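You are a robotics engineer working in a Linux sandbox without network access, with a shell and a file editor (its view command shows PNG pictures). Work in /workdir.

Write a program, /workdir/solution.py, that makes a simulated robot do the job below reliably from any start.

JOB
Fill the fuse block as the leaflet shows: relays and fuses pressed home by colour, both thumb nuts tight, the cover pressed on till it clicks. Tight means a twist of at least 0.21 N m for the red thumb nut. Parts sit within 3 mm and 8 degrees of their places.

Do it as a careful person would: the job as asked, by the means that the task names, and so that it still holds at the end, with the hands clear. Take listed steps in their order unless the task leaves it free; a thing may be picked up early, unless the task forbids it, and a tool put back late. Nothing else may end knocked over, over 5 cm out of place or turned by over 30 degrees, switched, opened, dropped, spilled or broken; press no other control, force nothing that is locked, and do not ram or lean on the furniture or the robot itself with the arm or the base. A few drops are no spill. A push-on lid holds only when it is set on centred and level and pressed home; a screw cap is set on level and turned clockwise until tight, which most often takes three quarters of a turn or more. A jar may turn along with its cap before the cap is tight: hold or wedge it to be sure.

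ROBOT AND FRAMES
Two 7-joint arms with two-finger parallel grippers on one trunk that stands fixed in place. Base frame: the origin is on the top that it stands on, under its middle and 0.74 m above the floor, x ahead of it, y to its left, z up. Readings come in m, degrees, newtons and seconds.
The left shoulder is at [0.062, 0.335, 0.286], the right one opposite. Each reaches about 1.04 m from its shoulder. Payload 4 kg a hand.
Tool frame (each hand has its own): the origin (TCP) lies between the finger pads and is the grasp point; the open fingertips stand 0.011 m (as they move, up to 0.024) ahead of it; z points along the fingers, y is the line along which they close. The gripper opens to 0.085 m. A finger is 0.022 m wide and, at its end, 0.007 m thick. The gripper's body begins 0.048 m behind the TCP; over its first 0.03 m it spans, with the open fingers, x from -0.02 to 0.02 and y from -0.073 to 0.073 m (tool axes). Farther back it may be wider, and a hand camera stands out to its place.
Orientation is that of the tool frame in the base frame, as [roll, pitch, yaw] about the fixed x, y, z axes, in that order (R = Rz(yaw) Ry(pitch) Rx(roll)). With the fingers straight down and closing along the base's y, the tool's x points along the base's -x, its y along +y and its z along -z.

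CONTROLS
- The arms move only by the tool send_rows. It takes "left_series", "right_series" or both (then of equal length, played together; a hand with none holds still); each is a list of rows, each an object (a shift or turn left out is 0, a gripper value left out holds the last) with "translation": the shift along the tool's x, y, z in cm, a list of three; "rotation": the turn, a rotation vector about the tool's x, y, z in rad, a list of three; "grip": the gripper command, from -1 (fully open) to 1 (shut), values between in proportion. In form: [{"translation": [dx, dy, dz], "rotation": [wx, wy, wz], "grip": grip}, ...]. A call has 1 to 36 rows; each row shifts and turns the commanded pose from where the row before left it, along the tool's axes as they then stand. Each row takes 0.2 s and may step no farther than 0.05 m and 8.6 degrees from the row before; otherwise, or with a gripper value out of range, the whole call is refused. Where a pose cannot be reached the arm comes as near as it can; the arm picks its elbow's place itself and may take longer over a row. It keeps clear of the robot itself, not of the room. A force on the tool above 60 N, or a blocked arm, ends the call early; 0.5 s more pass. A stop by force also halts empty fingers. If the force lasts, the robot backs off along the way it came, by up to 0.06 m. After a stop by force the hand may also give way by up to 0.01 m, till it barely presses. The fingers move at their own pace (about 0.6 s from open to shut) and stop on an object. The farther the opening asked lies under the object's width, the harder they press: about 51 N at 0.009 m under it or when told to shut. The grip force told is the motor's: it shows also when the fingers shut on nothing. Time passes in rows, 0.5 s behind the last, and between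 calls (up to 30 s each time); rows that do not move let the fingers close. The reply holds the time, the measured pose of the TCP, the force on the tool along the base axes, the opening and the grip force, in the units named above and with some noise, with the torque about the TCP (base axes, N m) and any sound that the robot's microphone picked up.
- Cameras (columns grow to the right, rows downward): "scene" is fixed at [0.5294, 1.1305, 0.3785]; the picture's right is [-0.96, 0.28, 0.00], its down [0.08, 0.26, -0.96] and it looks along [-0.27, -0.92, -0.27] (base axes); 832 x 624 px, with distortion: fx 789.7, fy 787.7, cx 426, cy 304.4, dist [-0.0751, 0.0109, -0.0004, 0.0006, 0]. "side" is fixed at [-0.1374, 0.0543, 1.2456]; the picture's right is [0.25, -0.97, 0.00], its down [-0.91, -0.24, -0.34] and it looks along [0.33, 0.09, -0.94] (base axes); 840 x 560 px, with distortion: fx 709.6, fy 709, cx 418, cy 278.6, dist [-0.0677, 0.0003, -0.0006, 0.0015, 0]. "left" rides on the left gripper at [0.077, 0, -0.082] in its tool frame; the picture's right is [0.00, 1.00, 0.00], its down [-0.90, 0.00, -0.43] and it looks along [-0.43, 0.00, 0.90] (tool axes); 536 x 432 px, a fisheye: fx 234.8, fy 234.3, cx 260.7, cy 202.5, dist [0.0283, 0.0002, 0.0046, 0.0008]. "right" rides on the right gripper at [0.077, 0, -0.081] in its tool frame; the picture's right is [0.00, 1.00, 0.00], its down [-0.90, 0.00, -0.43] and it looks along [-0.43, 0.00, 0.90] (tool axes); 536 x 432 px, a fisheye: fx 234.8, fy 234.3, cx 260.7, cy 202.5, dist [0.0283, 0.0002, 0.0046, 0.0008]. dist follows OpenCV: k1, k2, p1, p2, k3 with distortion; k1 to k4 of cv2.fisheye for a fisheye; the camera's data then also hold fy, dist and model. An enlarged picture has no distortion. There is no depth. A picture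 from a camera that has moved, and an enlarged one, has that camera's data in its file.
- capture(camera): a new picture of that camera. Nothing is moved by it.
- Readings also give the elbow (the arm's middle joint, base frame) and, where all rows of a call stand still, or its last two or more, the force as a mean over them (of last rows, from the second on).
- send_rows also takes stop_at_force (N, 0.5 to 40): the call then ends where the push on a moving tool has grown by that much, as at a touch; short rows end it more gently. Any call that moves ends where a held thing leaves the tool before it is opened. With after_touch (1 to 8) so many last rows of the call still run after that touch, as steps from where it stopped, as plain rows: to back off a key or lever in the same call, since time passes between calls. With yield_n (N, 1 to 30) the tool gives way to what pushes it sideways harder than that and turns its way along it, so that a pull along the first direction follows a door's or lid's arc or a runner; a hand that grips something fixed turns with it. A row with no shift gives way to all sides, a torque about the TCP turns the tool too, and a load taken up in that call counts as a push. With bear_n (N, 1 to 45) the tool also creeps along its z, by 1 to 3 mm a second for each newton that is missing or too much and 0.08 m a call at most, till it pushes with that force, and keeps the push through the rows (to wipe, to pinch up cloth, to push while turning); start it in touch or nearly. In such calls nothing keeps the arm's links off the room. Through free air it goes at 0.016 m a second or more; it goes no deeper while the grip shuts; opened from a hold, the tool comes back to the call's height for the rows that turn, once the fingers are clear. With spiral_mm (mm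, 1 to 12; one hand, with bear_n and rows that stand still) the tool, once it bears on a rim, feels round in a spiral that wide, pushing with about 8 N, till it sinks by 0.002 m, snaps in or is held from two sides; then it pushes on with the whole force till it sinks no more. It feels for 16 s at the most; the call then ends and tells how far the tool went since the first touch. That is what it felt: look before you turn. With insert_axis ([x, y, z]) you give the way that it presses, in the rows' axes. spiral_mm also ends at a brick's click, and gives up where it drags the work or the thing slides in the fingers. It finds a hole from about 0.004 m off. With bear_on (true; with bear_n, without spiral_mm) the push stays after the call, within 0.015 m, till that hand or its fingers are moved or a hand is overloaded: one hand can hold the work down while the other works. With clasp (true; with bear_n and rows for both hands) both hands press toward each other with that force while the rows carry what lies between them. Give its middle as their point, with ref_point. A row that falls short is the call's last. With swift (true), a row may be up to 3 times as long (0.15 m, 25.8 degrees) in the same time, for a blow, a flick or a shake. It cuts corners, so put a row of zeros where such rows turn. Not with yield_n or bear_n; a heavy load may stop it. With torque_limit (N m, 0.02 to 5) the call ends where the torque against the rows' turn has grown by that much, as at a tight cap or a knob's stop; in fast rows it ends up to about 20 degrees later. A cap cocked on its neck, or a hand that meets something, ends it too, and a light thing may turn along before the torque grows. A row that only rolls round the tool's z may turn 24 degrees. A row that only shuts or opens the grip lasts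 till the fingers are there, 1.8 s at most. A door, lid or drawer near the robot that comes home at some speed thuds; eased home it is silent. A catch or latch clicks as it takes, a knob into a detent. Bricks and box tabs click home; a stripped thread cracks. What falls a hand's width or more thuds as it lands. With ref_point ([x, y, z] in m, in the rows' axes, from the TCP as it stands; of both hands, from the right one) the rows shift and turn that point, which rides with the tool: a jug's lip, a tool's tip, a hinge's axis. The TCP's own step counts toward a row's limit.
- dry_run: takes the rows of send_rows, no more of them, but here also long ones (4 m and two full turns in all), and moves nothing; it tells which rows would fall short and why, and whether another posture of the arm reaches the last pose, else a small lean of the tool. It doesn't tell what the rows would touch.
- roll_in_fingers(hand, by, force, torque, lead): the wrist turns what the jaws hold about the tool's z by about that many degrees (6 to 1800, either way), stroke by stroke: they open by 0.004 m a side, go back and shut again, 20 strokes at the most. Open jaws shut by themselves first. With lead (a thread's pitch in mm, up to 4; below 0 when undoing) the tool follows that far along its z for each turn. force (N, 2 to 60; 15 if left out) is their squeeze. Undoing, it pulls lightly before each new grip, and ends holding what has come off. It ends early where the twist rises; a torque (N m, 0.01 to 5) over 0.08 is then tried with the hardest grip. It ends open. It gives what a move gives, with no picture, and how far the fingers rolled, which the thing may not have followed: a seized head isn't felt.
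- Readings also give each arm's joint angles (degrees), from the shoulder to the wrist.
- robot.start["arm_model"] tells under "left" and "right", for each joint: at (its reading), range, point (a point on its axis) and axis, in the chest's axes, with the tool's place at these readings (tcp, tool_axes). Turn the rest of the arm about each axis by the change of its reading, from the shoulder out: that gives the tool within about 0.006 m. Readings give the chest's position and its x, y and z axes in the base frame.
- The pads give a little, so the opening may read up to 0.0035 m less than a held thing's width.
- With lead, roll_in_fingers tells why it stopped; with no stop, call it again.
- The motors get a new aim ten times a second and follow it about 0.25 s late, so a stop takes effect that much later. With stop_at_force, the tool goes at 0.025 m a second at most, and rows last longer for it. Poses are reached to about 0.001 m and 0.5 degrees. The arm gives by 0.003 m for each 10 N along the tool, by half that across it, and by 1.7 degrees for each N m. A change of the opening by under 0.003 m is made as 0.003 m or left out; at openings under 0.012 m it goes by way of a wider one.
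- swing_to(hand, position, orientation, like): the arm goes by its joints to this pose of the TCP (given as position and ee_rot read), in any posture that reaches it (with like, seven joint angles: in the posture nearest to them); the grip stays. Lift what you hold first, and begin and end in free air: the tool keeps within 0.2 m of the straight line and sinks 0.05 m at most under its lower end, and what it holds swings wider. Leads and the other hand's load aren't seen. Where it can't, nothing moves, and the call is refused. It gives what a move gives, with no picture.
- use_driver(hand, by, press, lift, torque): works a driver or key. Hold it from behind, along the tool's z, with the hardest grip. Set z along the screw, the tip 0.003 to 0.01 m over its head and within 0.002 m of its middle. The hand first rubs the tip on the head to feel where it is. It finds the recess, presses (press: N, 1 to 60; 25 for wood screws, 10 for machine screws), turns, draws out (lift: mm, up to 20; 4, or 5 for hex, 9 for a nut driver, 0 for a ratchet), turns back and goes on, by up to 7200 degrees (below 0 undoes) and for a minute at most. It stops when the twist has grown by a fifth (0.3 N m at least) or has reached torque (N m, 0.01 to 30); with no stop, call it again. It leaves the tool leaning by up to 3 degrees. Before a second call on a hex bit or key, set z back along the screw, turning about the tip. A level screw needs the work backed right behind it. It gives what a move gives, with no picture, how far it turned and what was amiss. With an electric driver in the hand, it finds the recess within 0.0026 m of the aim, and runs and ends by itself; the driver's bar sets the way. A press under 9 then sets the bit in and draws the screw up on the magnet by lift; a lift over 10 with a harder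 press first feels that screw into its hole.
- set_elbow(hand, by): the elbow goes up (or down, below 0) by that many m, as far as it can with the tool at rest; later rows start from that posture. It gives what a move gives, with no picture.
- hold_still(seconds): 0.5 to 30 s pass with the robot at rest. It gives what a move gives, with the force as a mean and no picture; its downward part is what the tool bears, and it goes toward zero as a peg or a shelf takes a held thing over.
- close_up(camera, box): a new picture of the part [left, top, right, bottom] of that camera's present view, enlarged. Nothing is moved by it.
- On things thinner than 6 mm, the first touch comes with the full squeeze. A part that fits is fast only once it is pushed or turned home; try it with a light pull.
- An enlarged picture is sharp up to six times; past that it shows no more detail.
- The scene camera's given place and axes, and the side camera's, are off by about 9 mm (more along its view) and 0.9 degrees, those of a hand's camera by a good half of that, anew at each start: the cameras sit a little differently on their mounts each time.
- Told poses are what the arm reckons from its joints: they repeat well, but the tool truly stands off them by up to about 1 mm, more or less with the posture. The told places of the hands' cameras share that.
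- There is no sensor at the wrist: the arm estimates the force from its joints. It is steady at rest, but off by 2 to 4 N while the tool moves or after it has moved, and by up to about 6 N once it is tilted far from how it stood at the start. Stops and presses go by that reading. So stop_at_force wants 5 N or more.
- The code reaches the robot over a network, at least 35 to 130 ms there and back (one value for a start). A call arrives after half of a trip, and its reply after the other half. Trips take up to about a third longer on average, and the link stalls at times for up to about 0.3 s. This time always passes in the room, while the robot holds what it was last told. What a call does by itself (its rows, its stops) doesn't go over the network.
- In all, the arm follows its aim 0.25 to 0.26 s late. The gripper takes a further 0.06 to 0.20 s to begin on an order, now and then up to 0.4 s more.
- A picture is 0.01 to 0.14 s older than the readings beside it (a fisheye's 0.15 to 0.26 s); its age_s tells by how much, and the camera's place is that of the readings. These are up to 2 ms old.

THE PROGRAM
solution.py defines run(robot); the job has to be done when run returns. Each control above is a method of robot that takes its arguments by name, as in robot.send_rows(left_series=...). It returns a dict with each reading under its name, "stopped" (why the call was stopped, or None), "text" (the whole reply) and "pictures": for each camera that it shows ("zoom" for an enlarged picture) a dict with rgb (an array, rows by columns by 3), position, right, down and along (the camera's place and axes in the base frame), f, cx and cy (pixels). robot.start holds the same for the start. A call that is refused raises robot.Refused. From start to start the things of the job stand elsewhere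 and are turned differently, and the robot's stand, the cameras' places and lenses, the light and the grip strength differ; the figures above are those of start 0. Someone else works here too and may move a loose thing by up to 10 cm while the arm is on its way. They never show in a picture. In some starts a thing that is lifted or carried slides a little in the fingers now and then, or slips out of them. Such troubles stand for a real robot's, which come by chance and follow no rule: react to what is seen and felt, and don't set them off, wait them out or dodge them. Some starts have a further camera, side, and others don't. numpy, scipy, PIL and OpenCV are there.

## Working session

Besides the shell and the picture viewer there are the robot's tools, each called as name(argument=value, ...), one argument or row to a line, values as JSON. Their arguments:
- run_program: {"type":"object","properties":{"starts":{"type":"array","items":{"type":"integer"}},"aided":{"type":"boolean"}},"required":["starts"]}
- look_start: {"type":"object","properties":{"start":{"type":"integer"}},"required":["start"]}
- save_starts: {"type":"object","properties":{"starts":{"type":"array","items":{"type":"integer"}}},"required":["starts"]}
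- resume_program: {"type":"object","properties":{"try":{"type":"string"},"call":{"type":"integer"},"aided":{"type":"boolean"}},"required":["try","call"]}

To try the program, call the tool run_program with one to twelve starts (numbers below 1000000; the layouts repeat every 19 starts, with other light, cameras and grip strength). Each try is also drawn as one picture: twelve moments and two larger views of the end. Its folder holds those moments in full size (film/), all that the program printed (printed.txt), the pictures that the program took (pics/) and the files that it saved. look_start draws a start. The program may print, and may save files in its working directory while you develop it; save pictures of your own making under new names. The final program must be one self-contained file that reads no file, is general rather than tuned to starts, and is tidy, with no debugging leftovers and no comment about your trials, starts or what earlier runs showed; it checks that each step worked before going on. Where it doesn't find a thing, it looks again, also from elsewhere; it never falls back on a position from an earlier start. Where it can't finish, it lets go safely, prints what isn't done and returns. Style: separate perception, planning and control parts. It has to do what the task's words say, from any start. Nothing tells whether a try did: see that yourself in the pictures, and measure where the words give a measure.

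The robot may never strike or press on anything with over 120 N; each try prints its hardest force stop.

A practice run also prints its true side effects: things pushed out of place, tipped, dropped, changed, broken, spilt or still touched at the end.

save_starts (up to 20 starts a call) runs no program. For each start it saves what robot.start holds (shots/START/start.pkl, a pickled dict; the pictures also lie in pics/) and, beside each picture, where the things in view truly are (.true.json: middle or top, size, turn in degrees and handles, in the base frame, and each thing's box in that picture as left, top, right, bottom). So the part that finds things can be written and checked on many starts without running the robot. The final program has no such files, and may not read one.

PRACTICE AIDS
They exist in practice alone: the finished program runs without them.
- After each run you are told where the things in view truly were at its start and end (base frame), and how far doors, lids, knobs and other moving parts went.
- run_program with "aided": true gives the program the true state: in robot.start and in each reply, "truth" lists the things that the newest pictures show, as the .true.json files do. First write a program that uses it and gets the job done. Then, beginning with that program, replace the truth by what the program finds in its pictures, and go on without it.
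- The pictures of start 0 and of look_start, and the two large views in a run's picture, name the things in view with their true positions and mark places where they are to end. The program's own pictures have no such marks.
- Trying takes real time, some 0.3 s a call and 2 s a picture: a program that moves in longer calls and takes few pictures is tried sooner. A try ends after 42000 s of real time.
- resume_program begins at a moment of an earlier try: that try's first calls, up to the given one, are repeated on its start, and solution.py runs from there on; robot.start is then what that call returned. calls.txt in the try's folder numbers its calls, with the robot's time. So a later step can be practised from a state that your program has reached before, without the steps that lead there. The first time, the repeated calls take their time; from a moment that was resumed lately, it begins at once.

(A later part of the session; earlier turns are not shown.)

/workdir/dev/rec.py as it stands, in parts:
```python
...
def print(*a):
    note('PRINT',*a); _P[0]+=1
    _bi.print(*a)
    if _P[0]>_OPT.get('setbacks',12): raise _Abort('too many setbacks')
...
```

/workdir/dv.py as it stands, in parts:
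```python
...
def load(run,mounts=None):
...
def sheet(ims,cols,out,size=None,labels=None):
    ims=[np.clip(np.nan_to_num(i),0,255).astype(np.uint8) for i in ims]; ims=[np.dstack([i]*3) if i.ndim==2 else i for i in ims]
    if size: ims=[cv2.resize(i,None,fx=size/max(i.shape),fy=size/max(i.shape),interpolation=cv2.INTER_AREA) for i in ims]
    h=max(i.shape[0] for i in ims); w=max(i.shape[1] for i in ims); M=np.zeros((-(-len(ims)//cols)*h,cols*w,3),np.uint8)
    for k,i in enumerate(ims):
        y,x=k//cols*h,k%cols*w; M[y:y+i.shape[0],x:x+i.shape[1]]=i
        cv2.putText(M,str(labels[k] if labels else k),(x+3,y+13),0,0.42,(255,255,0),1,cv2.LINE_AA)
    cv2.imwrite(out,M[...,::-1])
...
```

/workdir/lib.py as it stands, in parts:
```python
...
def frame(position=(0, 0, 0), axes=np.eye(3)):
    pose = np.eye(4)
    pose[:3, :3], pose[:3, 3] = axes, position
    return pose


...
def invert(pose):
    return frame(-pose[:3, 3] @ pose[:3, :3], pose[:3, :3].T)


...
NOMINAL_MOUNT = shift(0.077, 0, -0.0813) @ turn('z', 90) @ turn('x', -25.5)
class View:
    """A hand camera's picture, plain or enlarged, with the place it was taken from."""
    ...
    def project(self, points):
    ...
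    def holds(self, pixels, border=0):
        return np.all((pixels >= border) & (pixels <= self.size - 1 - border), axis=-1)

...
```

```bash
cd /workdir && cat src/20_things.py
```

```text
# ======================================================================================
# The shapes of the things
# ======================================================================================

class Solid:
    """A convex outline in the x-y plane, drawn out along z and then placed. Sizes in mm.

    Its role is 'body' (in the thing's colour), 'metal' or 'mark' (only seen, no bulk).
    """

    def __init__(self, outline, low, high, role='body', rounding=0.0, place=np.eye(4)):
        self.role, self.rounding = role, rounding * MM
        self.round = len(outline) > 8
        self.rings = [carry(place, np.c_[outline, np.full(len(outline), z)] * MM)
                      for z in (low, high)]
        self.axis = place[:3, 2]
        self.sides = unit(np.cross(np.roll(self.rings[0], -1, 0) - self.rings[0], self.axis))
        normals = np.vstack([self.sides, -self.axis, self.axis])
        anchors = np.vstack([self.rings[0], self.rings[0][0], self.rings[1][0]])
        self.planes = np.c_[normals, -(normals * anchors).sum(1)]

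    def edges(self):
        """Each edge's ends, the normals of its two faces and whether it shows as a crease."""
        bottom, top = self.rings
        for i, side in enumerate(self.sides):
            following = (i + 1) % len(self.sides)
            if self.role == 'mark':
                yield top[i], top[following], self.axis, self.axis, True
                continue
            yield top[i], top[following], side, self.axis, True
            yield bottom[i], bottom[following], side, -self.axis, True
            yield bottom[i], top[i], side, self.sides[i - 1], not self.round


def box(width, depth, low, high, x=0.0, y=0.0, **more):
    corners = np.array([[-1, -1], [1, -1], [1, 1], [-1, 1]])
    return Solid(corners * [width / 2, depth / 2] + [x, y], low, high, **more)


def disc(diameter, low, high, x=0.0, y=0.0, **more):
    angles = np.arange(24) * np.pi / 12
    return Solid(np.c_[np.cos(angles), np.sin(angles)] * diameter / 2 + [x, y], low, high, **more)


def pin(width, length, x=0.0, y=0.0, heading=0):
    half, end = width / 2, width / 2 - 0.75
    outline = [(-half, 0.2), (-half, 1.4 - length), (-end, -length),
               (end, -length), (half, 1.4 - length), (half, 0.2)]
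    place = shift(x * MM, y * MM) @ turn('z', heading) @ turn('x', 90)
    return Solid(outline, -0.35, 0.35, 'metal', place=place)


class Shape:
    """Some solids, with points along their edges that pictures can be matched against."""

    def __init__(self, solids, spacing=2.0):
        self.solids = solids
        bulk = [solid for solid in solids if solid.role != 'mark']
        count = max(len(solid.planes) for solid in bulk)
        self.planes = np.array([np.resize(solid.planes, (count, 4)) for solid in bulk])
        self.is_body = np.array([solid.role == 'body' for solid in bulk])
        self.corners = np.vstack([ring for solid in bulk for ring in solid.rings])
        body = np.vstack([ring for solid in bulk if solid.role == 'body' for ring in solid.rings])
        self.body_corners, self.low, self.high = body, body.min(0), body.max(0)
        self.middle = (self.low + self.high) / 2
        self.radius = np.linalg.norm(self.corners - self.middle, axis=1).max()
        samples = []
        for solid in solids:
            owner = bulk.index(solid) if solid in bulk else -1
            for start, end, first, second, creased in solid.edges():
                length = np.linalg.norm(end - start)
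                count = int(np.ceil(length / (spacing * MM)))
                inset = solid.rounding * (first + second) / (1 + first @ second)
                samples += [(start + (end - start) * (i + 0.5) / count, inset, (end - start) / length,
                             first, second, solid.rounding, length / count, creased, owner)
                            for i in range(count)]
        (points, insets, self.tangents, self.firsts, self.seconds, self.roundings, self.lengths,
         self.creased, self.owners) = map(np.array, zip(*samples))
        self.cores = points - insets    # the centres of the edges' roundings
        self.skeleton = np.vstack([self.corners, points[self.owners >= 0]])
        self.bounds = self.corners.min(0), self.corners.max(0)

    def distances(self, points):
        """At least how far the points (in the shape's frame) are from it; inside is negative."""
        return (self.planes[..., :3] @ points.T + self.planes[..., 3:]).max(1).min(0)

    def crossings(self, points, eye, grown=0.0):
        """Where the line from each point (0) to the eye (1) enters and leaves each solid."""
        at_point = points @ self.planes[..., :3].transpose(0, 2, 1) + self.planes[:, None, :, 3] - grown
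        change = (self.planes[..., :3] @ eye + self.planes[..., 3] - grown)[:, None] - at_point
        share = -at_point / np.where(np.abs(change) < 1e-12, 1e-12, change)
        return (np.where(change <= -1e-12, share, -np.inf).max(2),
                np.where(change > -1e-12, share, np.inf).min(2))


@dataclass(frozen=True, eq=False)
class Kind:
    """A sort of part. Its frame lies in the middle of its body's underside, z up when fitted."""
    name: str
    shape: Shape
    colours: tuple
    rests: tuple        # the ways in which it can lie on a level top
    twins: tuple        # turns about z after which it fits just as well
    hold_depth: float   # how far below its top the fingertips go to fit it
    engage: float       # how far above its seat it first meets the block

    @property
    def size(self):
        return self.shape.high - self.shape.low

    def attitudes(self):
        """Its rests at all headings that look different, each standing on the level z = 0."""
        found = {}
        for rest, heading in itertools.product(self.rests, range(0, 360, 15)):
            pose = turn('z', heading) @ rest
            corners = carry(pose, self.shape.body_corners if rest is UPRIGHT else self.shape.corners)
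            pose = frame([*-carry(pose, self.shape.middle)[:2], -corners[:, 2].min()]) @ pose
            looks = frozenset(map(tuple, np.round(carry(pose, self.shape.corners) / MM, 1) + 0.0))
            found.setdefault(looks, pose)
        return list(found.values())


def fuse_solids(width, depth, height, head, pitch, pin_width, pin_length):
    return [box(width, depth, 0, height - head + 0.5, rounding=0.3),
            box(width + 0.95, depth + 0.9, height - head, height, rounding=0.3),
            pin(pin_width, pin_length, -pitch), pin(pin_width, pin_length, pitch)]


UPRIGHT, ON_PINS, HEAD_DOWN = np.eye(4), np.eye(4), turn('x', 180)    # upright, the pins are in the tray's slots
ON_FACE, ON_EDGE = turn('x', 90), turn('y', 90)
RELAY_PINS = ((0, 8, 0), (-8.4, 0, 90), (8.4, 0, 90), (0, -8.4, 90))
RELAY_STRIPE = (21.7, 3.8, 9.7)     # length, width and distance from the middle

RELAY = Kind('relay', Shape([box(28, 28, 0, 25, rounding=1.2),
                             box(*RELAY_STRIPE[:2], 24, 25.1, y=RELAY_STRIPE[2], role='mark'),
                             *(pin(6.3, 11, *place) for place in RELAY_PINS)]),
             ('black', 'grey', 'green'),
             (UPRIGHT, ON_PINS, HEAD_DOWN, *(ON_FACE @ turn('z', roll) for roll in (0, 90, 180, 270))),
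             (0,), 15 * MM, 11 * MM)
MAXI = Kind('maxi fuse', Shape(fuse_solids(28.3, 8.0, 21.6, 2.5, 8.2, 8.0, 12.6)),
            ('orange', 'blue', 'green', 'red'), (UPRIGHT, ON_PINS, ON_FACE, ON_EDGE, HEAD_DOWN),
            (0, 180), 12 * MM, 12.6 * MM)
BLADE = Kind('blade fuse', Shape(fuse_solids(18.2, 4.2, 12.2, 1.9, 4.65, 5.2, 6.4), 1.5),
             ('red', 'blue', 'beige', 'yellow', 'green'), (UPRIGHT, ON_PINS, ON_FACE, ON_EDGE, HEAD_DOWN),
             (0, 180), 7.5 * MM, 6.4 * MM)
MAIN = Kind('main fuse', Shape([box(28.8, 16.6, 0, 11.2, rounding=0.8),
                                box(68, 16.1, 5.2, 6.2, role='metal'),
                                *(disc(8.5, 5, 6.3, x, role='mark') for x in (-25.4, 25.4))]),
            ('teal',), (UPRIGHT, ON_FACE, HEAD_DOWN), (0, 180), 9 * MM, 18 * MM)
NUT = Kind('thumb nut', Shape([disc(27.8, 8, 18, rounding=0.6), disc(16, 0, 8.5),
                               disc(8.5, 17, 18.1, role='mark'),
                               disc(9.5, -1, 0.1, role='mark', place=HEAD_DOWN)]),
           ('red',), (UPRIGHT, HEAD_DOWN, ON_FACE, turn('x', 54)),
           tuple(range(0, 360, 30)), 9 * MM, 17 * MM)
COVER = Kind('cover', Shape([box(71, 13, 54, 76.5, rounding=1.5),
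                             box(265, 150, 0, 54.8, role='metal')], 5),
             ('black',), (UPRIGHT,), (0, 180), 17 * MM, 8 * MM)
LOOSE_KINDS = (MAIN, NUT, RELAY, MAXI, BLADE)


@dataclass(frozen=True, eq=False)
class Seat:
    """A place on the block: what belongs there, and its pose in the block's frame."""
    label: str
    kind: Kind
    colour: str
    pose: np.ndarray

    def __str__(self):
        return f'{self.colour} {self.kind.name} ({self.label})'


def seat_row(kind, fillings, first, pitch, y, z):
    return [Seat(label, kind, colour, shift((first + i * pitch) * MM, y * MM, z * MM))
            for i, (label, colour) in enumerate(fillings)]


# The block's frame lies on the bench under the middle relay socket, with x along the rows
# and y towards the connector. The seats are in the order of the leaflet's steps.
SEATS = (
    seat_row(MAIN, [('125 A', 'teal')], 81.4, 0, -82, 39)
    + seat_row(NUT, [('inner stud', 'red'), ('outer stud', 'red')], 56, 50.8, -82, 45.3)
    + seat_row(RELAY, [('MAIN', 'black'), ('FUEL', 'grey'), ('FAN', 'green'),
                       ('START', 'black'), ('SPARK', 'grey')], -96, 48, 0, 48)
    + seat_row(MAXI, [('40 A', 'orange'), ('60 A', 'blue'), ('30 A', 'green'), ('50 A', 'red')],
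               -103, 39, -59, 49.5)
    + seat_row(BLADE, [('10 A', 'red'), ('15 A', 'blue'), ('5 A', 'beige'), ('20 A', 'yellow'),
                       ('15 A', 'blue'), ('30 A', 'green')], -109, 26, -96, 43.5)
    + seat_row(COVER, [('top', 'black')], 0, 0, -45.5, 26.2))

# For each kind of socket: its size and where its slots are, in mm.
SOCKETS = {RELAY: ((32.8, 32.8), [place[:2] for place in RELAY_PINS]),
           MAXI: ((33.2, 14.9), [(-8.2, 0), (8.2, 0)]),
           BLADE: ((22.6, 12.3), [(-4.65, 0), (4.65, 0)])}
SLOTS = np.vstack([carry(seat.pose, np.c_[SOCKETS[seat.kind][1], [-0.77] * len(SOCKETS[seat.kind][1])] * MM)
                   for seat in SEATS if seat.kind in SOCKETS])


def block_solids():
    solids = [box(252.5, 140, 22, 34, y=-45.5), box(267, 151.2, 0, 22.5, y=-45.5),
              box(68, 24, 2, 20.5, y=42), box(22, 24, 0, 7, -101, 40.5), box(22, 24, 0, 7, 101, 40.5)]
    for seat in SEATS:
        x, y, z = seat.pose[:3, 3] / MM
        if seat.kind in SOCKETS:
            solids.append(box(*SOCKETS[seat.kind][0], 33, z, x, y))
        elif seat.kind is NUT:
            solids += [disc(18, 33, 44.3, x, y), disc(7.7, 43, 61, x, y)]
    return solids


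BLOCK = Shape(block_solids(), 6)
STUDS = Shape([solid for solid in BLOCK.solids if solid.round])
TRAY_TOP = 18 * MM
TRAY_PLACES = [(kind, shift(*np.array([first + i * pitch, y, z]) * MM))
               for kind, count, first, pitch, y, z in ((RELAY, 5, -96, 48, 58, 18), (MAXI, 4, -100, 42, 0, 18),
                                                       (BLADE, 6, -104, 29, -56, 18), (MAIN, 1, 84, 0, 8, 23))
               for i in range(count)]
TRAY = Shape([box(256.5, 168.5, 0, 18, rounding=1), disc(7, 17, 25, 74, -31), disc(7, 17, 25, 106, -61),
              box(10, 26, 17, 29, 59, 8), box(10, 26, 17, 29, 109, 8)], 6)


# The leaflet stands like a tent behind its front edge, which runs along x.
LEAFLET = Shape([Solid([(0, 0), (260, 0), (170, 245)], -220, 220,
                       place=frame(axes=np.array([[0, 0, 1], [1, 0, 0], [0, 1, 0]])))], 10)
TRUNK = Shape([disc(104, 0, 45), box(72, 72, 40, 90), box(200, 56, 86, 107, -25),
               disc(46, 0, 800, place=shift(z=0.1) @ turn('y', -12))], 8)
ARM_BASE = Shape([disc(106, 0, 345)], 10)
WALL = Shape([box(100, 2400, 0, 1000, x=50)], 200)     # it begins at its frame's origin


@dataclass(eq=False)
class Part:
    """A thing that has been seen, and how well its shape matched the pictures."""
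    kind: Kind
    colour: str
    pose: np.ndarray
    quality: float = 0.0
    views: list = field(default_factory=list)   # the newest ones that show it at this pose
    tones: list = field(default_factory=list)   # how light it has looked, if it is colourless

    @property
    def middle(self):
        return carry(self.pose, self.kind.shape.middle)

    @property
    def body(self):
        return self.kind.shape, self.pose

    def __str__(self):
        return f'{self.colour} {self.kind.name}'
```

```bash
cd /workdir && ls runs/042_start161/pics | sed -n '1,6p;200,206p' ; cat runs/042_start161/pics/$(ls runs/042_start161/pics | grep json | sed -n 100p); cat dv.py; cat src/30_view.py | sed -n 1,92p
```

```text
000_left.json
000_left.png
000_right.json
000_right.png
000_scene.json
000_scene.png
377_zoom.png
388_zoom.json
388_zoom.png
394_zoom.json
394_zoom.png
395_zoom.json
395_zoom.png
{"position": [0.497, -0.096, 0.2312], "right": [0.0081, -0.7174, -0.6967], "down": [-0.9036, -0.3038, 0.3021], "along": [-0.4284, 0.627, -0.6507], "f": 1179.6, "cx": 271.6, "cy": 152.6, "age_s": 0.218}import pickle,glob,json,numpy as np,cv2
from lib import *
np.set_printoptions(precision=2,suppress=True,linewidth=170)
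def load(run,mounts=None):
    d=pickle.load(open(sorted(glob.glob(f'runs/{run}/rec.pkl'))[-1],'rb')); out=[]
    mounts=mounts or d.get('mounts') or {}
    for r in d['views']:
        v=View(dict(r['meta'],rgb=cv2.imdecode(r['png'],1)),r['tool'],mounts.get(r['side'],NOMINAL_MOUNT),r['opening']); v.tag=r['tag']; v.side=r['side']; v.load=r.get('load'); v.t=r.get('t'); out.append(v)
        if 'partner' in r: v.hands.append((hand_shape(r['partner'][0]),r['partner'][1]))
    for side in('left','right'):
        W=[v for v in out if v.side==side and v.tag=='wide']
        g=d.get('gains',{}).get(side, white_balance(W) if W else np.ones(3))
        for v in out:
            if v.side==side: v.gains=g
    return out,d
def sheet(ims,cols,out,size=None,labels=None):
    ims=[np.clip(np.nan_to_num(i),0,255).astype(np.uint8) for i in ims]; ims=[np.dstack([i]*3) if i.ndim==2 else i for i in ims]
    if size: ims=[cv2.resize(i,None,fx=size/max(i.shape),fy=size/max(i.shape),interpolation=cv2.INTER_AREA) for i in ims]
    h=max(i.shape[0] for i in ims); w=max(i.shape[1] for i in ims); M=np.zeros((-(-len(ims)//cols)*h,cols*w,3),np.uint8)
    for k,i in enumerate(ims):
        y,x=k//cols*h,k%cols*w; M[y:y+i.shape[0],x:x+i.shape[1]]=i
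        cv2.putText(M,str(labels[k] if labels else k),(x+3,y+13),0,0.42,(255,255,0),1,cv2.LINE_AA)
    cv2.imwrite(out,M[...,::-1])
def truth(start):
    th={}
    for f in sorted(glob.glob(f'shots/{start%19}/pics/*.true.json')):
        for t in json.load(open(f))['things']: th[(t['name'],tuple(t['centre']))]=t
    return list(th.values())
def draw(v,bodies,im=None,blockers=(),col=(255,0,255),up=1):
    im=(cv2.resize(v.rgb,None,fx=up,fy=up,interpolation=cv2.INTER_CUBIC) if im is None else im).copy()
    for shape,pose in bodies:
        o=Outline(shape,pose,v,blockers)
        for u,n,r in zip((o.pixels+0.5)*up-0.5,o.normals,o.body_rim):
            t=np.array([-n[1],n[0]])*1.5
            cv2.line(im,tuple(((u-t)*16).astype(int)),tuple(((u+t)*16).astype(int)),col if r else (0,255,255),1,cv2.LINE_AA,4)
    return im
X14=np.load('/workdir/cal14.npy'); M14=NOMINAL_MOUNT@twist(X14[:6]/1000); B14=shift(X14[6]/1000,X14[7]/1000)@turn('z',X14[8])
def old7(): 
    out=[]
    for n,z,(p,R),w in pickle.load(open('runs/007_start14/views.pkl','rb')):
        v=View(z,frame(p,R),M14,w if np.isscalar(w) else 0.085); v.tag=n; out.append(v)
    return out
KINDS={k.name:k for k in LOOSE_KINDS+(COVER,)}
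def mkpart(t): return Part(KINDS[t[0]],t[1],t[2],t[3])
def showrun(run,ids,out='/tmp/v.png',cols=4,size=380,overlay=True):
    d=pickle.load(open(sorted(glob.glob(f'runs/{run}*/rec.pkl'))[-1],'rb')); ims=[]; lab=[]
    for i in ids:
        r=d['views'][i]; v=mkview(d,i)
        st=(d['views'][i+1]['state'] if overlay=='after' and i+1<len(d['views']) else r['state'])
        bodies=[mkpart(p).body for p in st['loose']+list(st['fitted'].values())]
        for side,(p,w) in st['loads'].items():
            q=mkpart(p); bodies.append((q.kind.shape,(r['tool'] if side==r['side'] else r['partner'][1])@q.pose))
        im=cv2.resize(v.rgb,None,fx=size/536,fy=size/536,interpolation=cv2.INTER_AREA)
        ims.append(draw(v,bodies,im=im,up=size/536) if overlay else im); lab.append(f"{i} {r['side'][0]} {r['tag'][-30:]}")
    sheet(ims,cols,out,labels=lab); return d
def mkview(d,i):
    r=d['views'][i]; v=View(dict(r['meta'],rgb=cv2.imdecode(r['png'],1)),r['tool'],d['mounts'][r['side']],r['opening'],d['gains'][r['side']])
    v.hands.append((hand_shape(r['partner'][0]),r['partner'][1])); return v
def mkscene(d,i):
    st=d['views'][i]['state']; fx=[]
    for k,(b,p) in enumerate(st['fixtures']):
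        fx.append(([TRUNK,ARM_BASE,ARM_BASE,LEAFLET,WALL][k] if b is None else Shape([box(*(b[1]-b[0])[:2]/MM,b[0][2]/MM,b[1][2]/MM)],10),p))
    return Scene(fx,st['block'],st['tray'],[mkpart(p) for p in st['loose']],{SEATS[k]:mkpart(p) for k,p in st['fitted'].items()})
def pads(opening,th=6.5,dg=0.0):
    gap=opening/2/MM+dg; tip=tip_reach(opening)/MM; out=[]
    arc=[(7+4*np.sin(a),tip-4+4*np.cos(a)) for a in np.radians([90,60,30,0])]
    outline=[(11,tip-37.5)]+arc+[(-x,z) for x,z in arc[::-1]]+[(-11,tip-37.5)]
    for side in (turn('z',0),turn('z',180)):
        out.append(Solid(outline,-gap-th,-gap,place=side@turn('x',90)))
    return Shape(out,1.0)
# ======================================================================================
# Perception: pictures
# ======================================================================================

NOMINAL_MOUNT = shift(0.077, 0, -0.0813) @ turn('z', 90) @ turn('x', -25.5)


class View:
    """A hand camera's picture, plain or enlarged, with the place it was taken from."""

    def __init__(self, picture, tool, mount, opening, gains=(1, 1, 1)):
        self.rgb, self.gains = picture['rgb'], gains
        self.focal = np.array([picture['f'], picture.get('fy', picture['f'])])
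        self.centre = np.array([picture['cx'], picture['cy']])
        self.fisheye = picture['dist'] if picture.get('model') == 'fisheye' else None
        self.size = np.array(self.rgb.shape[1::-1])
        self.tool, self.camera = tool, tool @ mount
        self.hands = [(hand_shape(opening), tool)]
        self.edge_maps = {}

    @property
    def eye(self):
        return self.camera[:3, 3]

    @property
    def colours(self):
        """The picture without the camera's colour cast."""
        return self.rgb * np.float32(self.gains)

    def project(self, points):
        local = (np.asarray(points) - self.eye) @ self.camera[:3, :3]
        if self.fisheye is None:
            return local[..., :2] / np.maximum(local[..., 2:], 1e-6) * self.focal + self.centre
        radius = np.maximum(np.linalg.norm(local[..., :2], axis=-1, keepdims=True), 1e-9)
        angle = np.arctan2(radius, local[..., 2:])
        bent = angle * np.polyval([*self.fisheye[::-1], 1], angle ** 2)
        return local[..., :2] / radius * bent * self.focal + self.centre

    def on_level(self, pixels, height):
        """Where the rays through these pixels of an enlarged picture meet a level plane."""
        flat = (np.asarray(pixels) - self.centre) / self.focal
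        rays = np.concatenate([flat, np.ones_like(flat[..., :1])], -1) @ self.camera[:3, :3].T
        return self.eye + rays * (height - self.eye[2]) / rays[..., 2:]

    def scale(self, point):
        """Pixels per metre at a point."""
        return self.focal[0] / ((point - self.eye) @ self.camera[:3, 2])

    def holds(self, pixels, border=0):
        return np.all((pixels >= border) & (pixels <= self.size - 1 - border), axis=-1)

    def cover(self, point_sets, grown=0):
        """A mask of the pixels inside the outline of any of the convex sets of points."""
        mask = np.zeros(self.rgb.shape[:2], np.uint8)
        for points in point_sets:
            ahead = points[(points - self.eye) @ self.camera[:3, 2] > 0.02]
            if len(ahead) > 2:
                cv2.fillConvexPoly(mask, cv2.convexHull(np.int32(self.project(ahead).round())), 1)
        if grown:
            mask = (cv2.dilate if grown > 0 else cv2.erode)(mask, round_kernel(abs(grown)))
        return mask > 0

    def edge_map(self, blur=0):
        """The colour gradients' tensor (xx, xy, yy), relative to the brightness around."""
        if blur not in self.edge_maps:
            if blur:
                self.edge_maps[blur] = cv2.GaussianBlur(self.edge_map(), (0, 0), blur)
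            else:
                image = cv2.GaussianBlur(self.rgb.astype(np.float32), (0, 0), 0.8)
                level = cv2.blur(image.mean(2), (15, 15))[..., None] + 25
                x, y = (cv2.Sobel(image, -1, *order) / (8 * level) for order in ((1, 0), (0, 1)))
                self.edge_maps[0] = np.dstack([(x * x).sum(2), (x * y).sum(2), (y * y).sum(2)])
        return self.edge_maps[blur]


def round_kernel(radius):
    return cv2.getStructuringElement(cv2.MORPH_ELLIPSE, (2 * max(1, round(radius)) + 1,) * 2)


def solids_of(bodies, role=None):
    return [carry(pose, np.vstack(solid.rings)) for shape, pose in bodies
            for solid in shape.solids if role in (None, solid.role)]


def pick_pixels(image, pixels):
    """The image's values at these (column, row) positions."""
    pixels = np.asarray(pixels, np.float32)
    flat = pixels.reshape(-1, 2)
    rows = -(-len(flat) // 1024)
    grid = np.resize(flat, (rows, min(len(flat), 1024), 2))
    values = cv2.remap(image, grid, None, cv2.INTER_LINEAR, borderMode=cv2.BORDER_REPLICATE)
    return values.reshape(-1, *image.shape[2:])[:len(flat)].reshape(pixels.shape[:-1] + image.shape[2:])
```

```bash
cd /workdir && cat > dev/pic.py <<'E'
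import json,glob,cv2,numpy as np
from dv import *
def picview(path,gains=(1,1,1)):
    m=json.load(open(path.replace('.png','.json'))); m['rgb']=cv2.imread(path)[...,::-1].copy()
    cam=frame(m['position'],np.array([m['right'],m['down'],m['along']]).T)
    tool=cam@invert(NOMINAL_MOUNT)
    v=View(m,tool,NOMINAL_MOUNT,0.085,gains); v.name=path.split('/')[-1][:-4]; return v
def showing(run,point,after=0):
    out=[]
    for p in sorted(glob.glob(f'runs/{run}/pics/*_zoom.png'),key=lambda p:int(p.split('/')[-1].split('_')[0])):
        if int(p.split('/')[-1].split('_')[0])<after: continue
        v=picview(p)
        if v.holds(v.project(point),0) and (np.array(point)-v.eye)@v.camera[:3,2]>0: out.append(v)
    return out
E
./py - <<'E'
from dev.pic import *
vs=showing('042_start161',[0.316,-0.231,0.018],300)
print([v.name for v in vs])
sheet([v.rgb for v in vs[:12]],4,'/tmp/v.png',size=380,labels=[v.name for v in vs[:12]])
E
```

```text
['334_zoom', '395_zoom', '453_zoom', '476_zoom', '485_zoom', '488_zoom', '497_zoom', '509_zoom', '512_zoom', '515_zoom', '518_zoom', '627_zoom', '657_zoom', '682_zoom', '706_zoom', '731_zoom', '912_zoom', '927_zoom']
```

View /tmp/v.png

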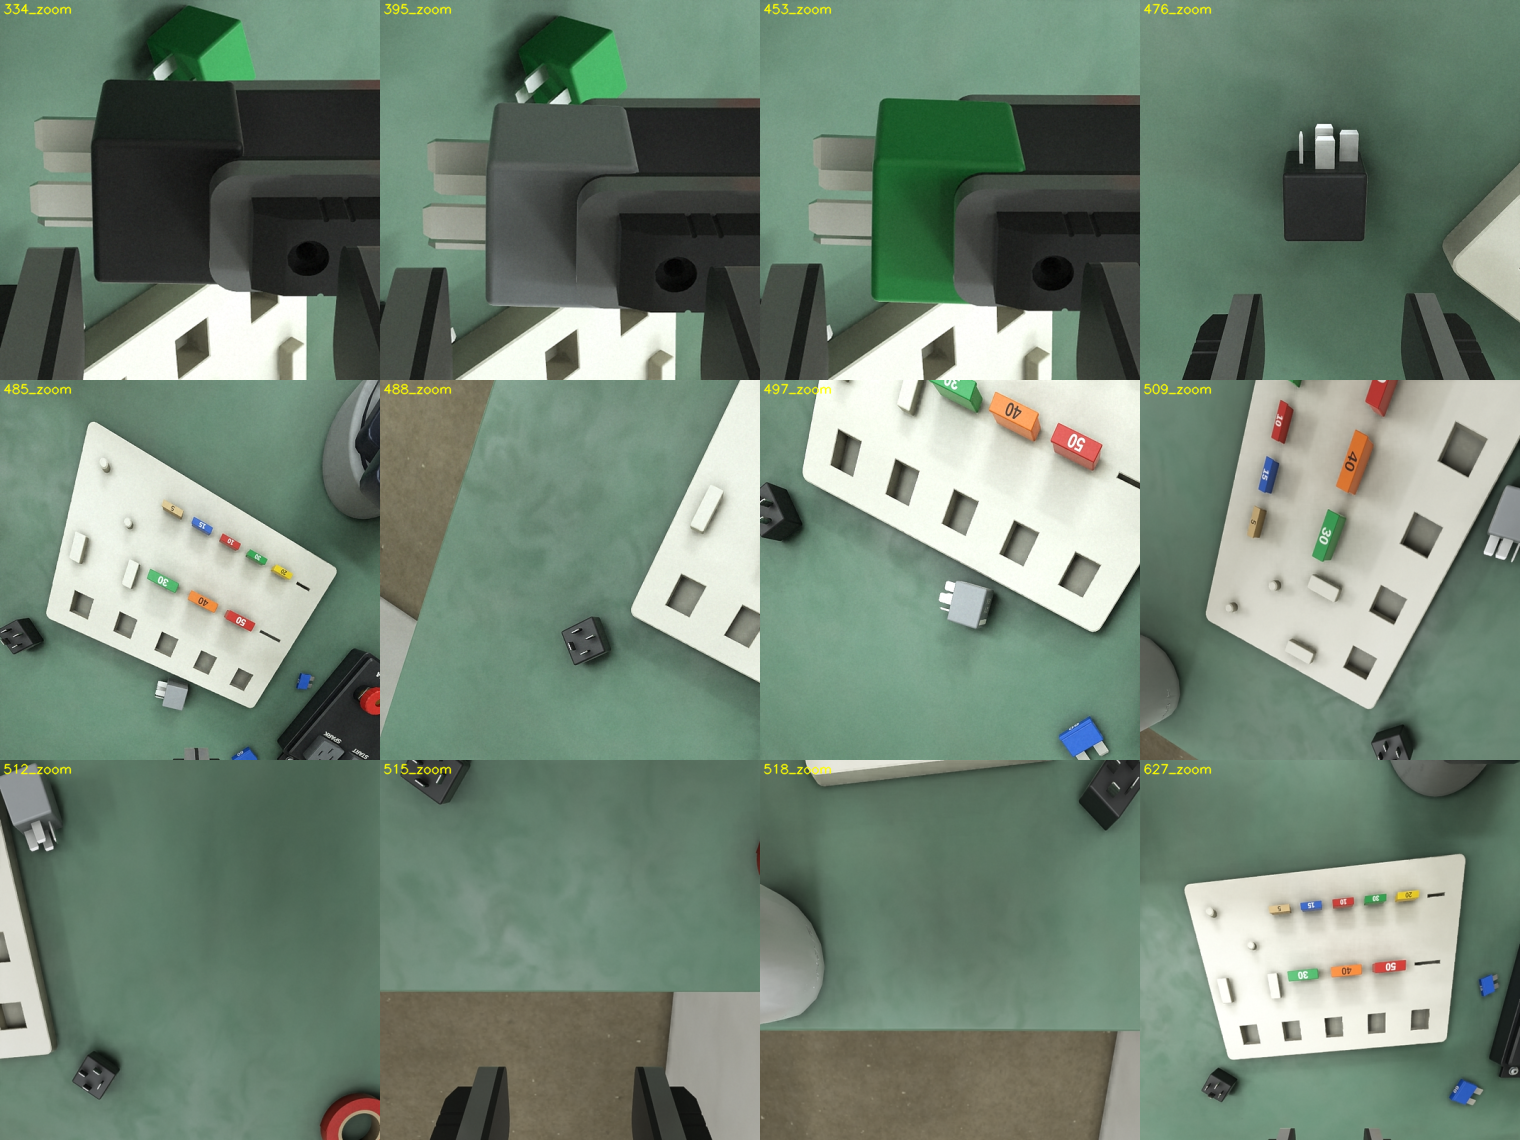

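```bash
cd /workdir && cat src/60_control.py; grep -n "" runs/042_start159/calls.txt | awk 'NR>=735 && NR<=840' | cut -d: -f2 | awk '{printf "%s:%s:%s  ",$1,$2,substr($4,1,5)} END{print ""}'; ls runs/042_start159/pics | grep png | awk -F_ '$1>720' | tr '\n' ' '
```

```text
# ======================================================================================
# Control: one arm with its gripper and camera
# ======================================================================================

class Link:
    """The robot and its newest readings."""

    def __init__(self, robot):
        self.robot = robot
        self.reading = robot.start
        self.clicks = 0     # how many snaps and clicks have been heard
        self.busy = None    # the arm that moved last

    def act(self, control, **arguments):
        try:
            self.reading = getattr(self.robot, control)(**arguments)
        except self.robot.Refused as refusal:
            raise Refusal(f'{control} was refused: {refusal}') from None
        self.clicks += bool(re.search(r'heard:.*(snap|click)', self.reading['text']))
        return self.reading


class Arm:
    """One arm. It keeps track of the pose that it was last told, from which rows count."""
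    WIDE_OPEN = 0.085

    def __init__(self, link, side):
        start = link.robot.start
        chest = frame(start['chest position'], np.array(start['chest axes']).T)
        self.link, self.side, self.partner = link, side, None
        self.outward = 1 if side == 'left' else -1
        self.chain = Chain(start['arm_model'][side], chest)
        self.home = stance(self, downward([0.3, 0.66 * self.outward, 0.36], 30 * self.outward))
        self.aim = self.pose
        self.mount, self.gains = NOMINAL_MOUNT, np.ones(3)
        self.block = None       # the block's pose as this arm reckons it
        self.load = None        # the part in the fingers, with its pose in the tool's frame
        self.load_width = 0.0
        self.barred = []        # postures to which no way was found

    def read(self, name):
        return self.link.reading[f'{self.side}_{name}']

    @property
    def pose(self):
        axes = Rotation.from_euler('xyz', self.read('ee_rot'), degrees=True).as_matrix()
        return frame(self.read('position'), axes)

    @property
    def joints(self):
        return np.array(self.read('joint angles'))

    @property
    def opening(self):
        return self.read('opening')

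    @property
    def holding(self):
        return self.load is not None and self.opening > 2 * MM

    @property
    def load_grip(self):
        return Grip(invert(self.load.pose), self.load_width)

    @property
    def load_in_place(self):
        return replace(self.load, pose=self.pose @ self.load.pose)

    def bodies(self, pose):
        """The hand and what it holds, with the tool at a pose."""
        held = [(self.load.kind.shape, pose @ self.load.pose)] if self.load else []
        return [(hand_shape(self.opening), pose), *held]

    def rows_for(self, poses):
        moves = [invert(a) @ b for a, b in zip([self.aim] + poses, poses)]
        return [{'translation': (move[:3, 3] * 100).tolist(),
                 'rotation': rotation_of(move).tolist()} for move in moves]

    def send(self, poses, opening=None, **options):
        """Aim the tool at the poses in turn; returns why it was stopped, or None."""
        rows = self.rows_for(poses)
        if opening is not None:
            rows[0]['grip'] = float(np.clip(1 - 2 * opening / self.WIDE_OPEN, -1, 1))
        self.link.busy = self
        stopped = self.link.act('send_rows', **{f'{self.side}_series': rows}, **options)['stopped']
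        self.aim = self.pose if stopped else poses[-1]
        return stopped

    def follow(self, poses, **options):
        """Move the tool through the poses, as far as it gets; returns why it was stopped, or None."""
        for first in range(0, len(poses), 36):
            if stopped := self.send(poses[first:first + 36], **options):
                return stopped
            distance, angle = gap_between(self.aim, self.pose)
            if distance > 4 * MM or angle > 2:
                self.relax()
        return None

    def relax(self):
        """Aim at where the tool is, which ends any push."""
        self.swing(Stance(self, self.pose, self.joints, 0))

    def slide(self, goal, stride=0.04, rest=0, **options):
        """Go straight to a pose that has to be reached."""
        stopped = self.follow(straight(self.aim, goal, stride) + [goal] * rest, **options)
        if stopped or self.aim is not goal and gap_between(self.aim, goal)[0] > MM:
            raise Setback(f'the {self.side} hand did not get through: {stopped or "it fell short"}')

    def withdraw(self, direction, distance):
        """Draw the hand back, slowly at first, and come to rest."""
        clear, back = (frame(length * direction) @ self.aim for length in (15 * MM, max(distance, 20 * MM)))
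        self.follow(straight(self.aim, clear, 6 * MM) + straight(clear, back, 0.02) + [back] * 2)

    @contextlib.contextmanager
    def reaching_in(self, way_out):
        """Whatever happens meanwhile, the hand comes back afterwards in a direction."""
        start = self.aim
        try:
            yield
        finally:
            self.withdraw(way_out, (start - self.aim)[:3, 3] @ way_out)

    def bear(self, force, seconds, **options):
        """Creep straight down until something bears a light force, and leave off again."""
        self.send([self.aim] * round(seconds / 0.2), bear_n=force, insert_axis=(-self.aim[2, :3]).tolist(), **options)
        self.relax()

    def push_down(self, start, joints, force):
        """Push straight down under a pose. The arm gives sideways as well as upwards, so it aims against both."""
        aim = self.chain.sag(joints, -force * UP) @ shift(z=(self.pose - start)[2, 3]) @ start
        self.send(straight(self.aim, aim, 4 * MM) + [aim] * 2)

    def press(self, forces):
        """Push with each force in turn, until something clicks or the tool swerves; returns how far it sank after the first."""
        start, joints, clicks, heights = self.aim, self.joints, self.link.clicks, []
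        for force in forces:
            self.push_down(start, joints, force)
            heights.append(self.pose[2, 3])
            note('   press', force, ((self.pose - start)[:3, 3] / MM).round(1), self.read('force'))
            if self.link.clicks > clicks or np.linalg.norm((self.pose - start)[:2, 3]) > 2.5 * MM:
                break
        self.relax()
        return heights[0] - heights[-1]

    def roll(self, degrees, torque, lead):
        """Turn what is between the jaws, stroke by stroke. Returns how far, and whether the twist rose to the torque."""
        text = self.link.act('roll_in_fingers', hand=self.side, by=degrees, force=15, torque=torque, lead=lead)['text']
        self.relax()
        rolled = re.search(r'fingers rolled: (\d+)', text)
        return int(rolled[1]) if rolled else 0, 'rose to the torque' in text

    def grip(self, opening):
        self.send([self.aim], opening)

    def let_go(self, opening):
        self.grip(opening)
        self.load = None

    def settle(self):
        """Stand still until a picture no longer lags behind the readings."""
        self.follow([self.aim] * 2)

    def swing(self, goal):
        self.link.busy = self
        angles = Rotation.from_matrix(goal.pose[:3, :3]).as_euler('xyz', degrees=True)
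        stopped = self.link.act('swing_to', hand=self.side, position=goal.pose[:3, 3].tolist(),
                                orientation=angles.tolist(), like=goal.joints.tolist())['stopped']
        self.aim = self.pose if stopped else goal.pose
        if stopped:
            raise Setback(f'the {self.side} arm was stopped: {stopped}')

    def view_of(self, picture):
        view = View(picture, self.pose, self.mount, self.opening, self.gains)
        view.hands.append((hand_shape(self.partner.opening), self.partner.pose))
        return view

    def wide_view(self):
        return self.view_of(self.link.robot.capture(camera=self.side)['pictures'][self.side])

    def close_view(self, target, width):
        """An enlarged picture, about that wide at the target."""
        whole = self.view_of(self.link.robot.start['pictures'][self.side])
        half = max(whole.focal[0] * np.arctan(width / 2 / np.linalg.norm(target - whole.eye)), 24)
        middle = np.clip(whole.project(target), half, whole.size - 1 - half)
        window = np.r_[middle - half, middle + half].round().astype(int).tolist()
        return self.view_of(self.link.robot.close_up(camera=self.side, box=window)['pictures']['zoom'])
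735:1575.6:send_  736:1581.6:swing  737:1584.1:swing  738:1585.3:send_  739:1586.8:send_  740:1587.8:send_  741:1590.0:send_  742:1590.1:close  743:1593.4:send_  744:1596.7:swing  745:1597.7:send_  746:1597.8:close  747:1599.8:send_  748:1599.8:close  749:1601.0:send_  750:1602.3:send_  751:1603.5:send_  752:1605.7:send_  753:1612.6:swing  754:1613.7:send_  755:1620.2:swing  756:1621.2:send_  757:1621.3:close  758:1621.4:close  759:1623.2:send_  760:1623.3:close  761:1623.4:close  762:1624.8:send_  763:1626.2:send_  764:1627.3:send_  765:1628.3:send_  766:1630.5:send_  767:1632.7:send_  768:1639.1:swing  769:1642.9:swing  770:1644.4:send_  771:1644.5:close  772:1646.0:send_  773:1647.0:send_  774:1648.2:send_  775:1649.5:send_  776:1650.9:send_  777:1651.8:swing  778:1653.3:send_  779:1654.7:send_  780:1656.1:send_  781:1657.5:send_  782:1658.3:swing  783:1659.3:send_  784:1661.5:send_  785:1661.6:close  786:1664.8:send_  787:1668.0:swing  788:1669.2:send_  789:1669.3:close  790:1671.2:send_  791:1671.2:close  792:1672.3:send_  793:1673.9:send_  794:1675.1:send_  795:1677.3:send_  796:1680.3:swing  797:1681.9:send_  798:1681.9:close  799:1683.4:send_  800:1684.4:send_  801:1685.6:send_  802:1687.0:send_  803:1688.4:send_  804:1689.2:swing  805:1690.8:send_  806:1692.1:send_  807:1693.5:send_  808:1694.3:swing  809:1695.3:send_  810:1697.5:send_  811:1697.6:close  812:1715.0:send_  813:1718.1:swing  814:1722.4:swing  815:1725.7:swing  816:1729.0:swing  817:1730.0:send_  818:1730.1:close  819:1732.0:send_  820:1732.0:close  821:1733.2:send_  822:1734.8:send_  823:1736.0:send_  824:1738.2:send_  825:1743.0:swing  826:1744.2:send_  827:1745.8:send_  828:1746.8:send_  829:1748.9:send_  830:1749.0:close  831:1752.0:send_  832:1752.9:swing  833:1753.9:send_  834:1754.0:close  835:1756.0:send_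  836:1756.0:close  837:1757.2:send_  838:1758.6:send_  839:1759.6:send_  840:1761.8:send_  
729_zoom.png 730_zoom.png 732_zoom.png 733_zoom.png 742_zoom.png 757_zoom.png 774_zoom.png 778_zoom.png 780_zoom.png 791_zoom.png 796_zoom.png 798_zoom.png 807_zoom.png 808_zoom.png 810_zoom.png 811_zoom.png 821_zoom.png 835_zoom.png 839_zoom.png 841_zoom.png 849_zoom.png 862_zoom.png 869_zoom.png 871_zoom.png 881_zoom.png 885_zoom.png 887_zoom.png 900_zoom.png 901_zoom.png 903_zoom.png 904_zoom.png 915_zoom.png 927_zoom.png 931_zoom.png 933_zoom.png 943_zoom.png 953_zoom.png 
```

```bash
cd /workdir && ./py - <<'E'
from dev.pic import *
vs=showing('042_start159',[0.263,0.271,0.05],700)
print([v.name for v in vs])
vs=vs[-16:]
sheet([v.rgb for v in vs],4,'/tmp/v.png',size=380,labels=[v.name for v in vs])
E
```

```text
['742_zoom', '757_zoom', '774_zoom', '821_zoom', '835_zoom', '915_zoom', '927_zoom', '933_zoom', '943_zoom', '953_zoom']
```

View /tmp/v.png

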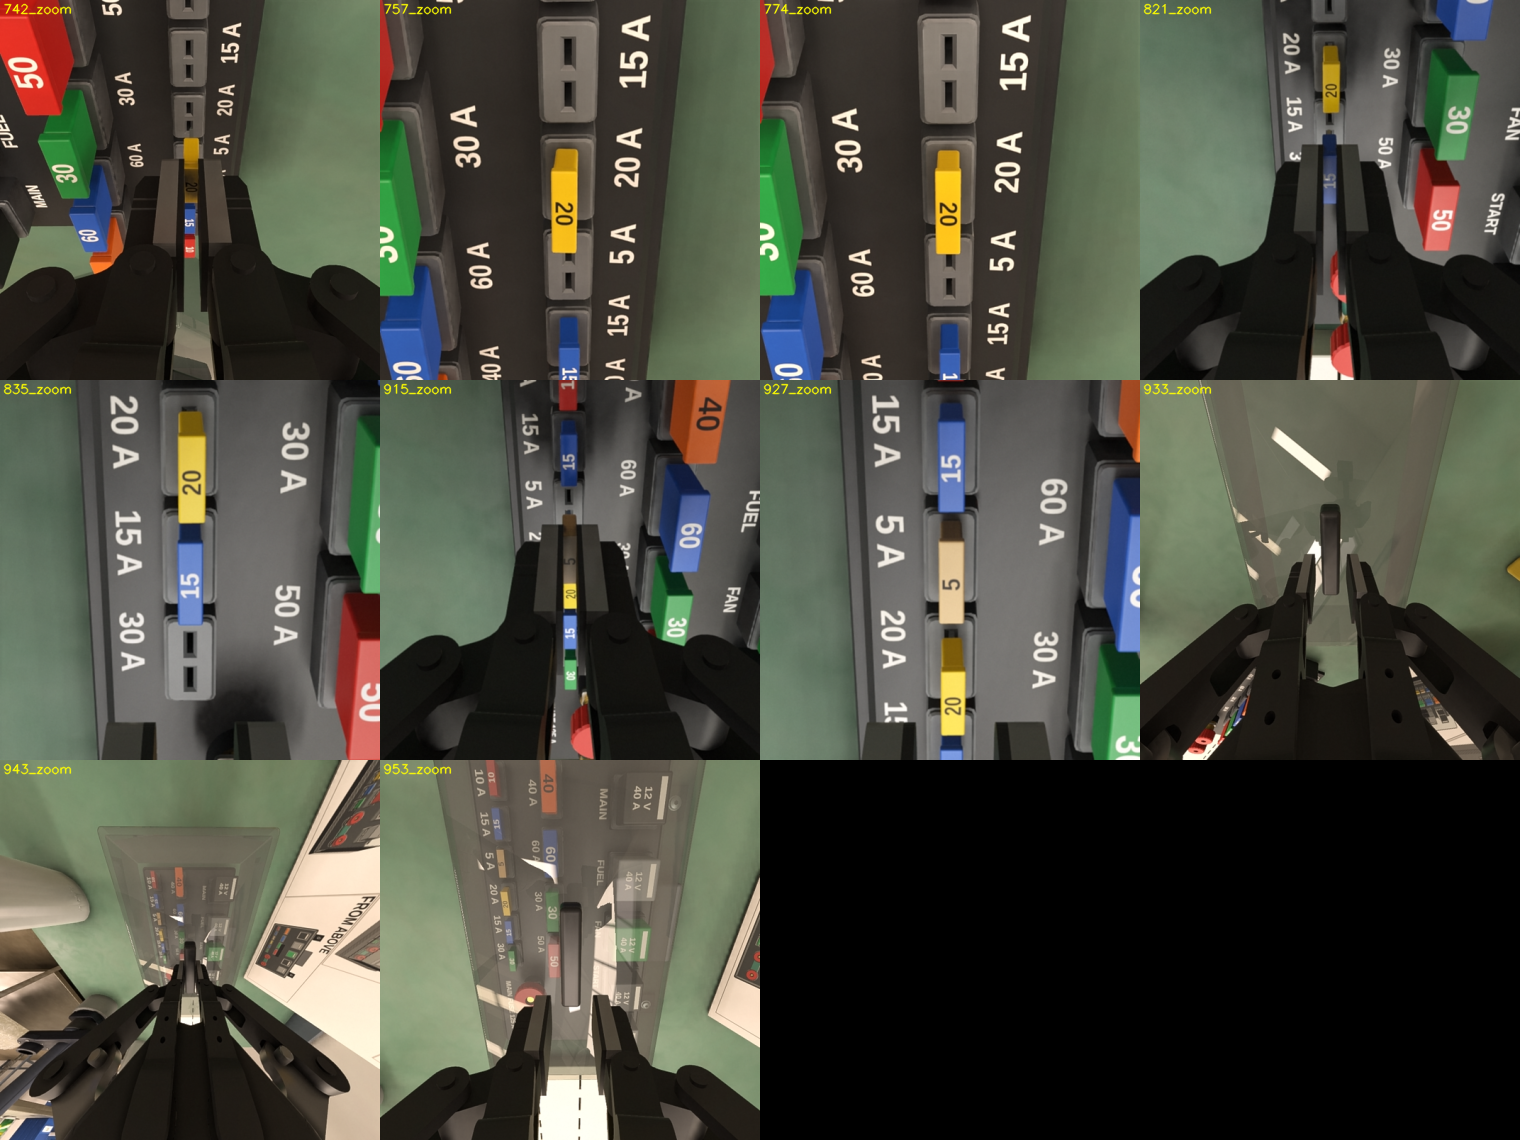

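```bash
cd /workdir && ./py - <<'E'
import glob
run='042_start159'
calls=[l.split() for l in open(f'runs/{run}/calls.txt')]
cu=[c for c in calls if c[3] in('close_up','capture')]
pics=sorted([p.split('/')[-1][:-4] for p in glob.glob(f'runs/{run}/pics/*.png') if not p.split('/')[-1].startswith('000')],key=lambda s:int(s.split('_')[0]))
print(len(cu),len(pics))
m=dict(zip(pics,[int(c[0]) for c in cu]))
a,b=m['742_zoom'],m['774_zoom']; print(a,m['757_zoom'],b)
print([ (c[0],c[1],c[3][:5]) for c in calls[a-2:b+1]])
E
grep -h "heard" runs/03[78]_start*/log.txt | sed 's/.*heard/heard/' | sort | uniq -c | sort -rn | head
```

```text
183 183
694 708 725
[('693', '1507.8', 'send_'), ('694', '1507.9', 'close'), ('695', '1509.3', 'send_'), ('696', '1510.3', 'send_'), ('697', '1511.5', 'send_'), ('698', '1512.7', 'send_'), ('699', '1514.1', 'send_'), ('700', '1515.0', 'swing'), ('701', '1516.4', 'send_'), ('702', '1517.5', 'send_'), ('703', '1518.7', 'send_'), ('704', '1520.1', 'send_'), ('705', '1521.0', 'swing'), ('706', '1522.0', 'send_'), ('707', '1524.2', 'send_'), ('708', '1524.3', 'close'), ('709', '1525.3', 'send_'), ('710', '1526.5', 'send_'), ('711', '1528.1', 'send_'), ('712', '1529.0', 'send_'), ('713', '1530.2', 'send_'), ('714', '1531.4', 'send_'), ('715', '1532.6', 'send_'), ('716', '1533.8', 'send_'), ('717', '1535.0', 'send_'), ('718', '1536.2', 'send_'), ('719', '1537.3', 'send_'), ('720', '1538.3', 'send_'), ('721', '1539.1', 'swing'), ('722', '1541.3', 'send_'), ('723', '1542.5', 'send_'), ('724', '1543.4', 'send_'), ('725', '1543.5', 'close'), ('726', '1560.6', 'send_')]
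    331 heard: snap
      1 heard: thud stopped (left hand): the held thing left the tool; the commanded pose is now the measured one
```

```bash
cd /workdir && ./py - <<'E'
import pickle,glob,re,numpy as np
for run in sorted(glob.glob('runs/03[78]_start*')+glob.glob('runs/041_start*')):
    try: d=pickle.load(open(run+'/rec.pkl','rb'))
    except Exception as e: continue
    T={}
    for r in d['views']:
        t=r['truth']
        if not t: continue
        for th in (t['things'] if isinstance(t,dict) else t):
            if 'centre' in th and th['centre'][2]>0.04 and th['centre'][2]<0.062 and th.get('tilt',0)<10: T[(th['name'],round(th['centre'][1]/0.01))]=th
    B=d['blocks']['left']
    nom={'blade':0.0464,'maxi':0.054,'relay':0.055}
    out=[]
    for (n,_),th in T.items():
        k=[k for k in nom if k in n]
        if k and th['centre'][2]-nom[k[0]]>0.0012: out.append((n,th['centre'],th.get('tilt')))
    print(run[5:],out)
E
```

```text
037_start102 []
037_start106 []
037_start107 [('yellow blade fuse', [0.263, 0.271, 0.048], 1)]
037_start109 [('blue blade fuse', [0.263, 0.245, 0.048], 1)]
037_start111 []
037_start112 []
037_start113 []
037_start118 []
037_start119 []
038_start120 []
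038_start122 []
038_start123 []
038_start124 []
038_start126 []
038_start127 []
038_start129 []
038_start130 []
038_start132 []
038_start133 []
038_start137 []
038_start138 []
041_start134 []
041_start135 []
041_start136 []
041_start140 [('black plug-in relay', [0.359, 0.336, 0.057], 0)]
041_start144 []
041_start147 [('orange maxi fuse', [0.3, 0.343, 0.056], 0)]
```

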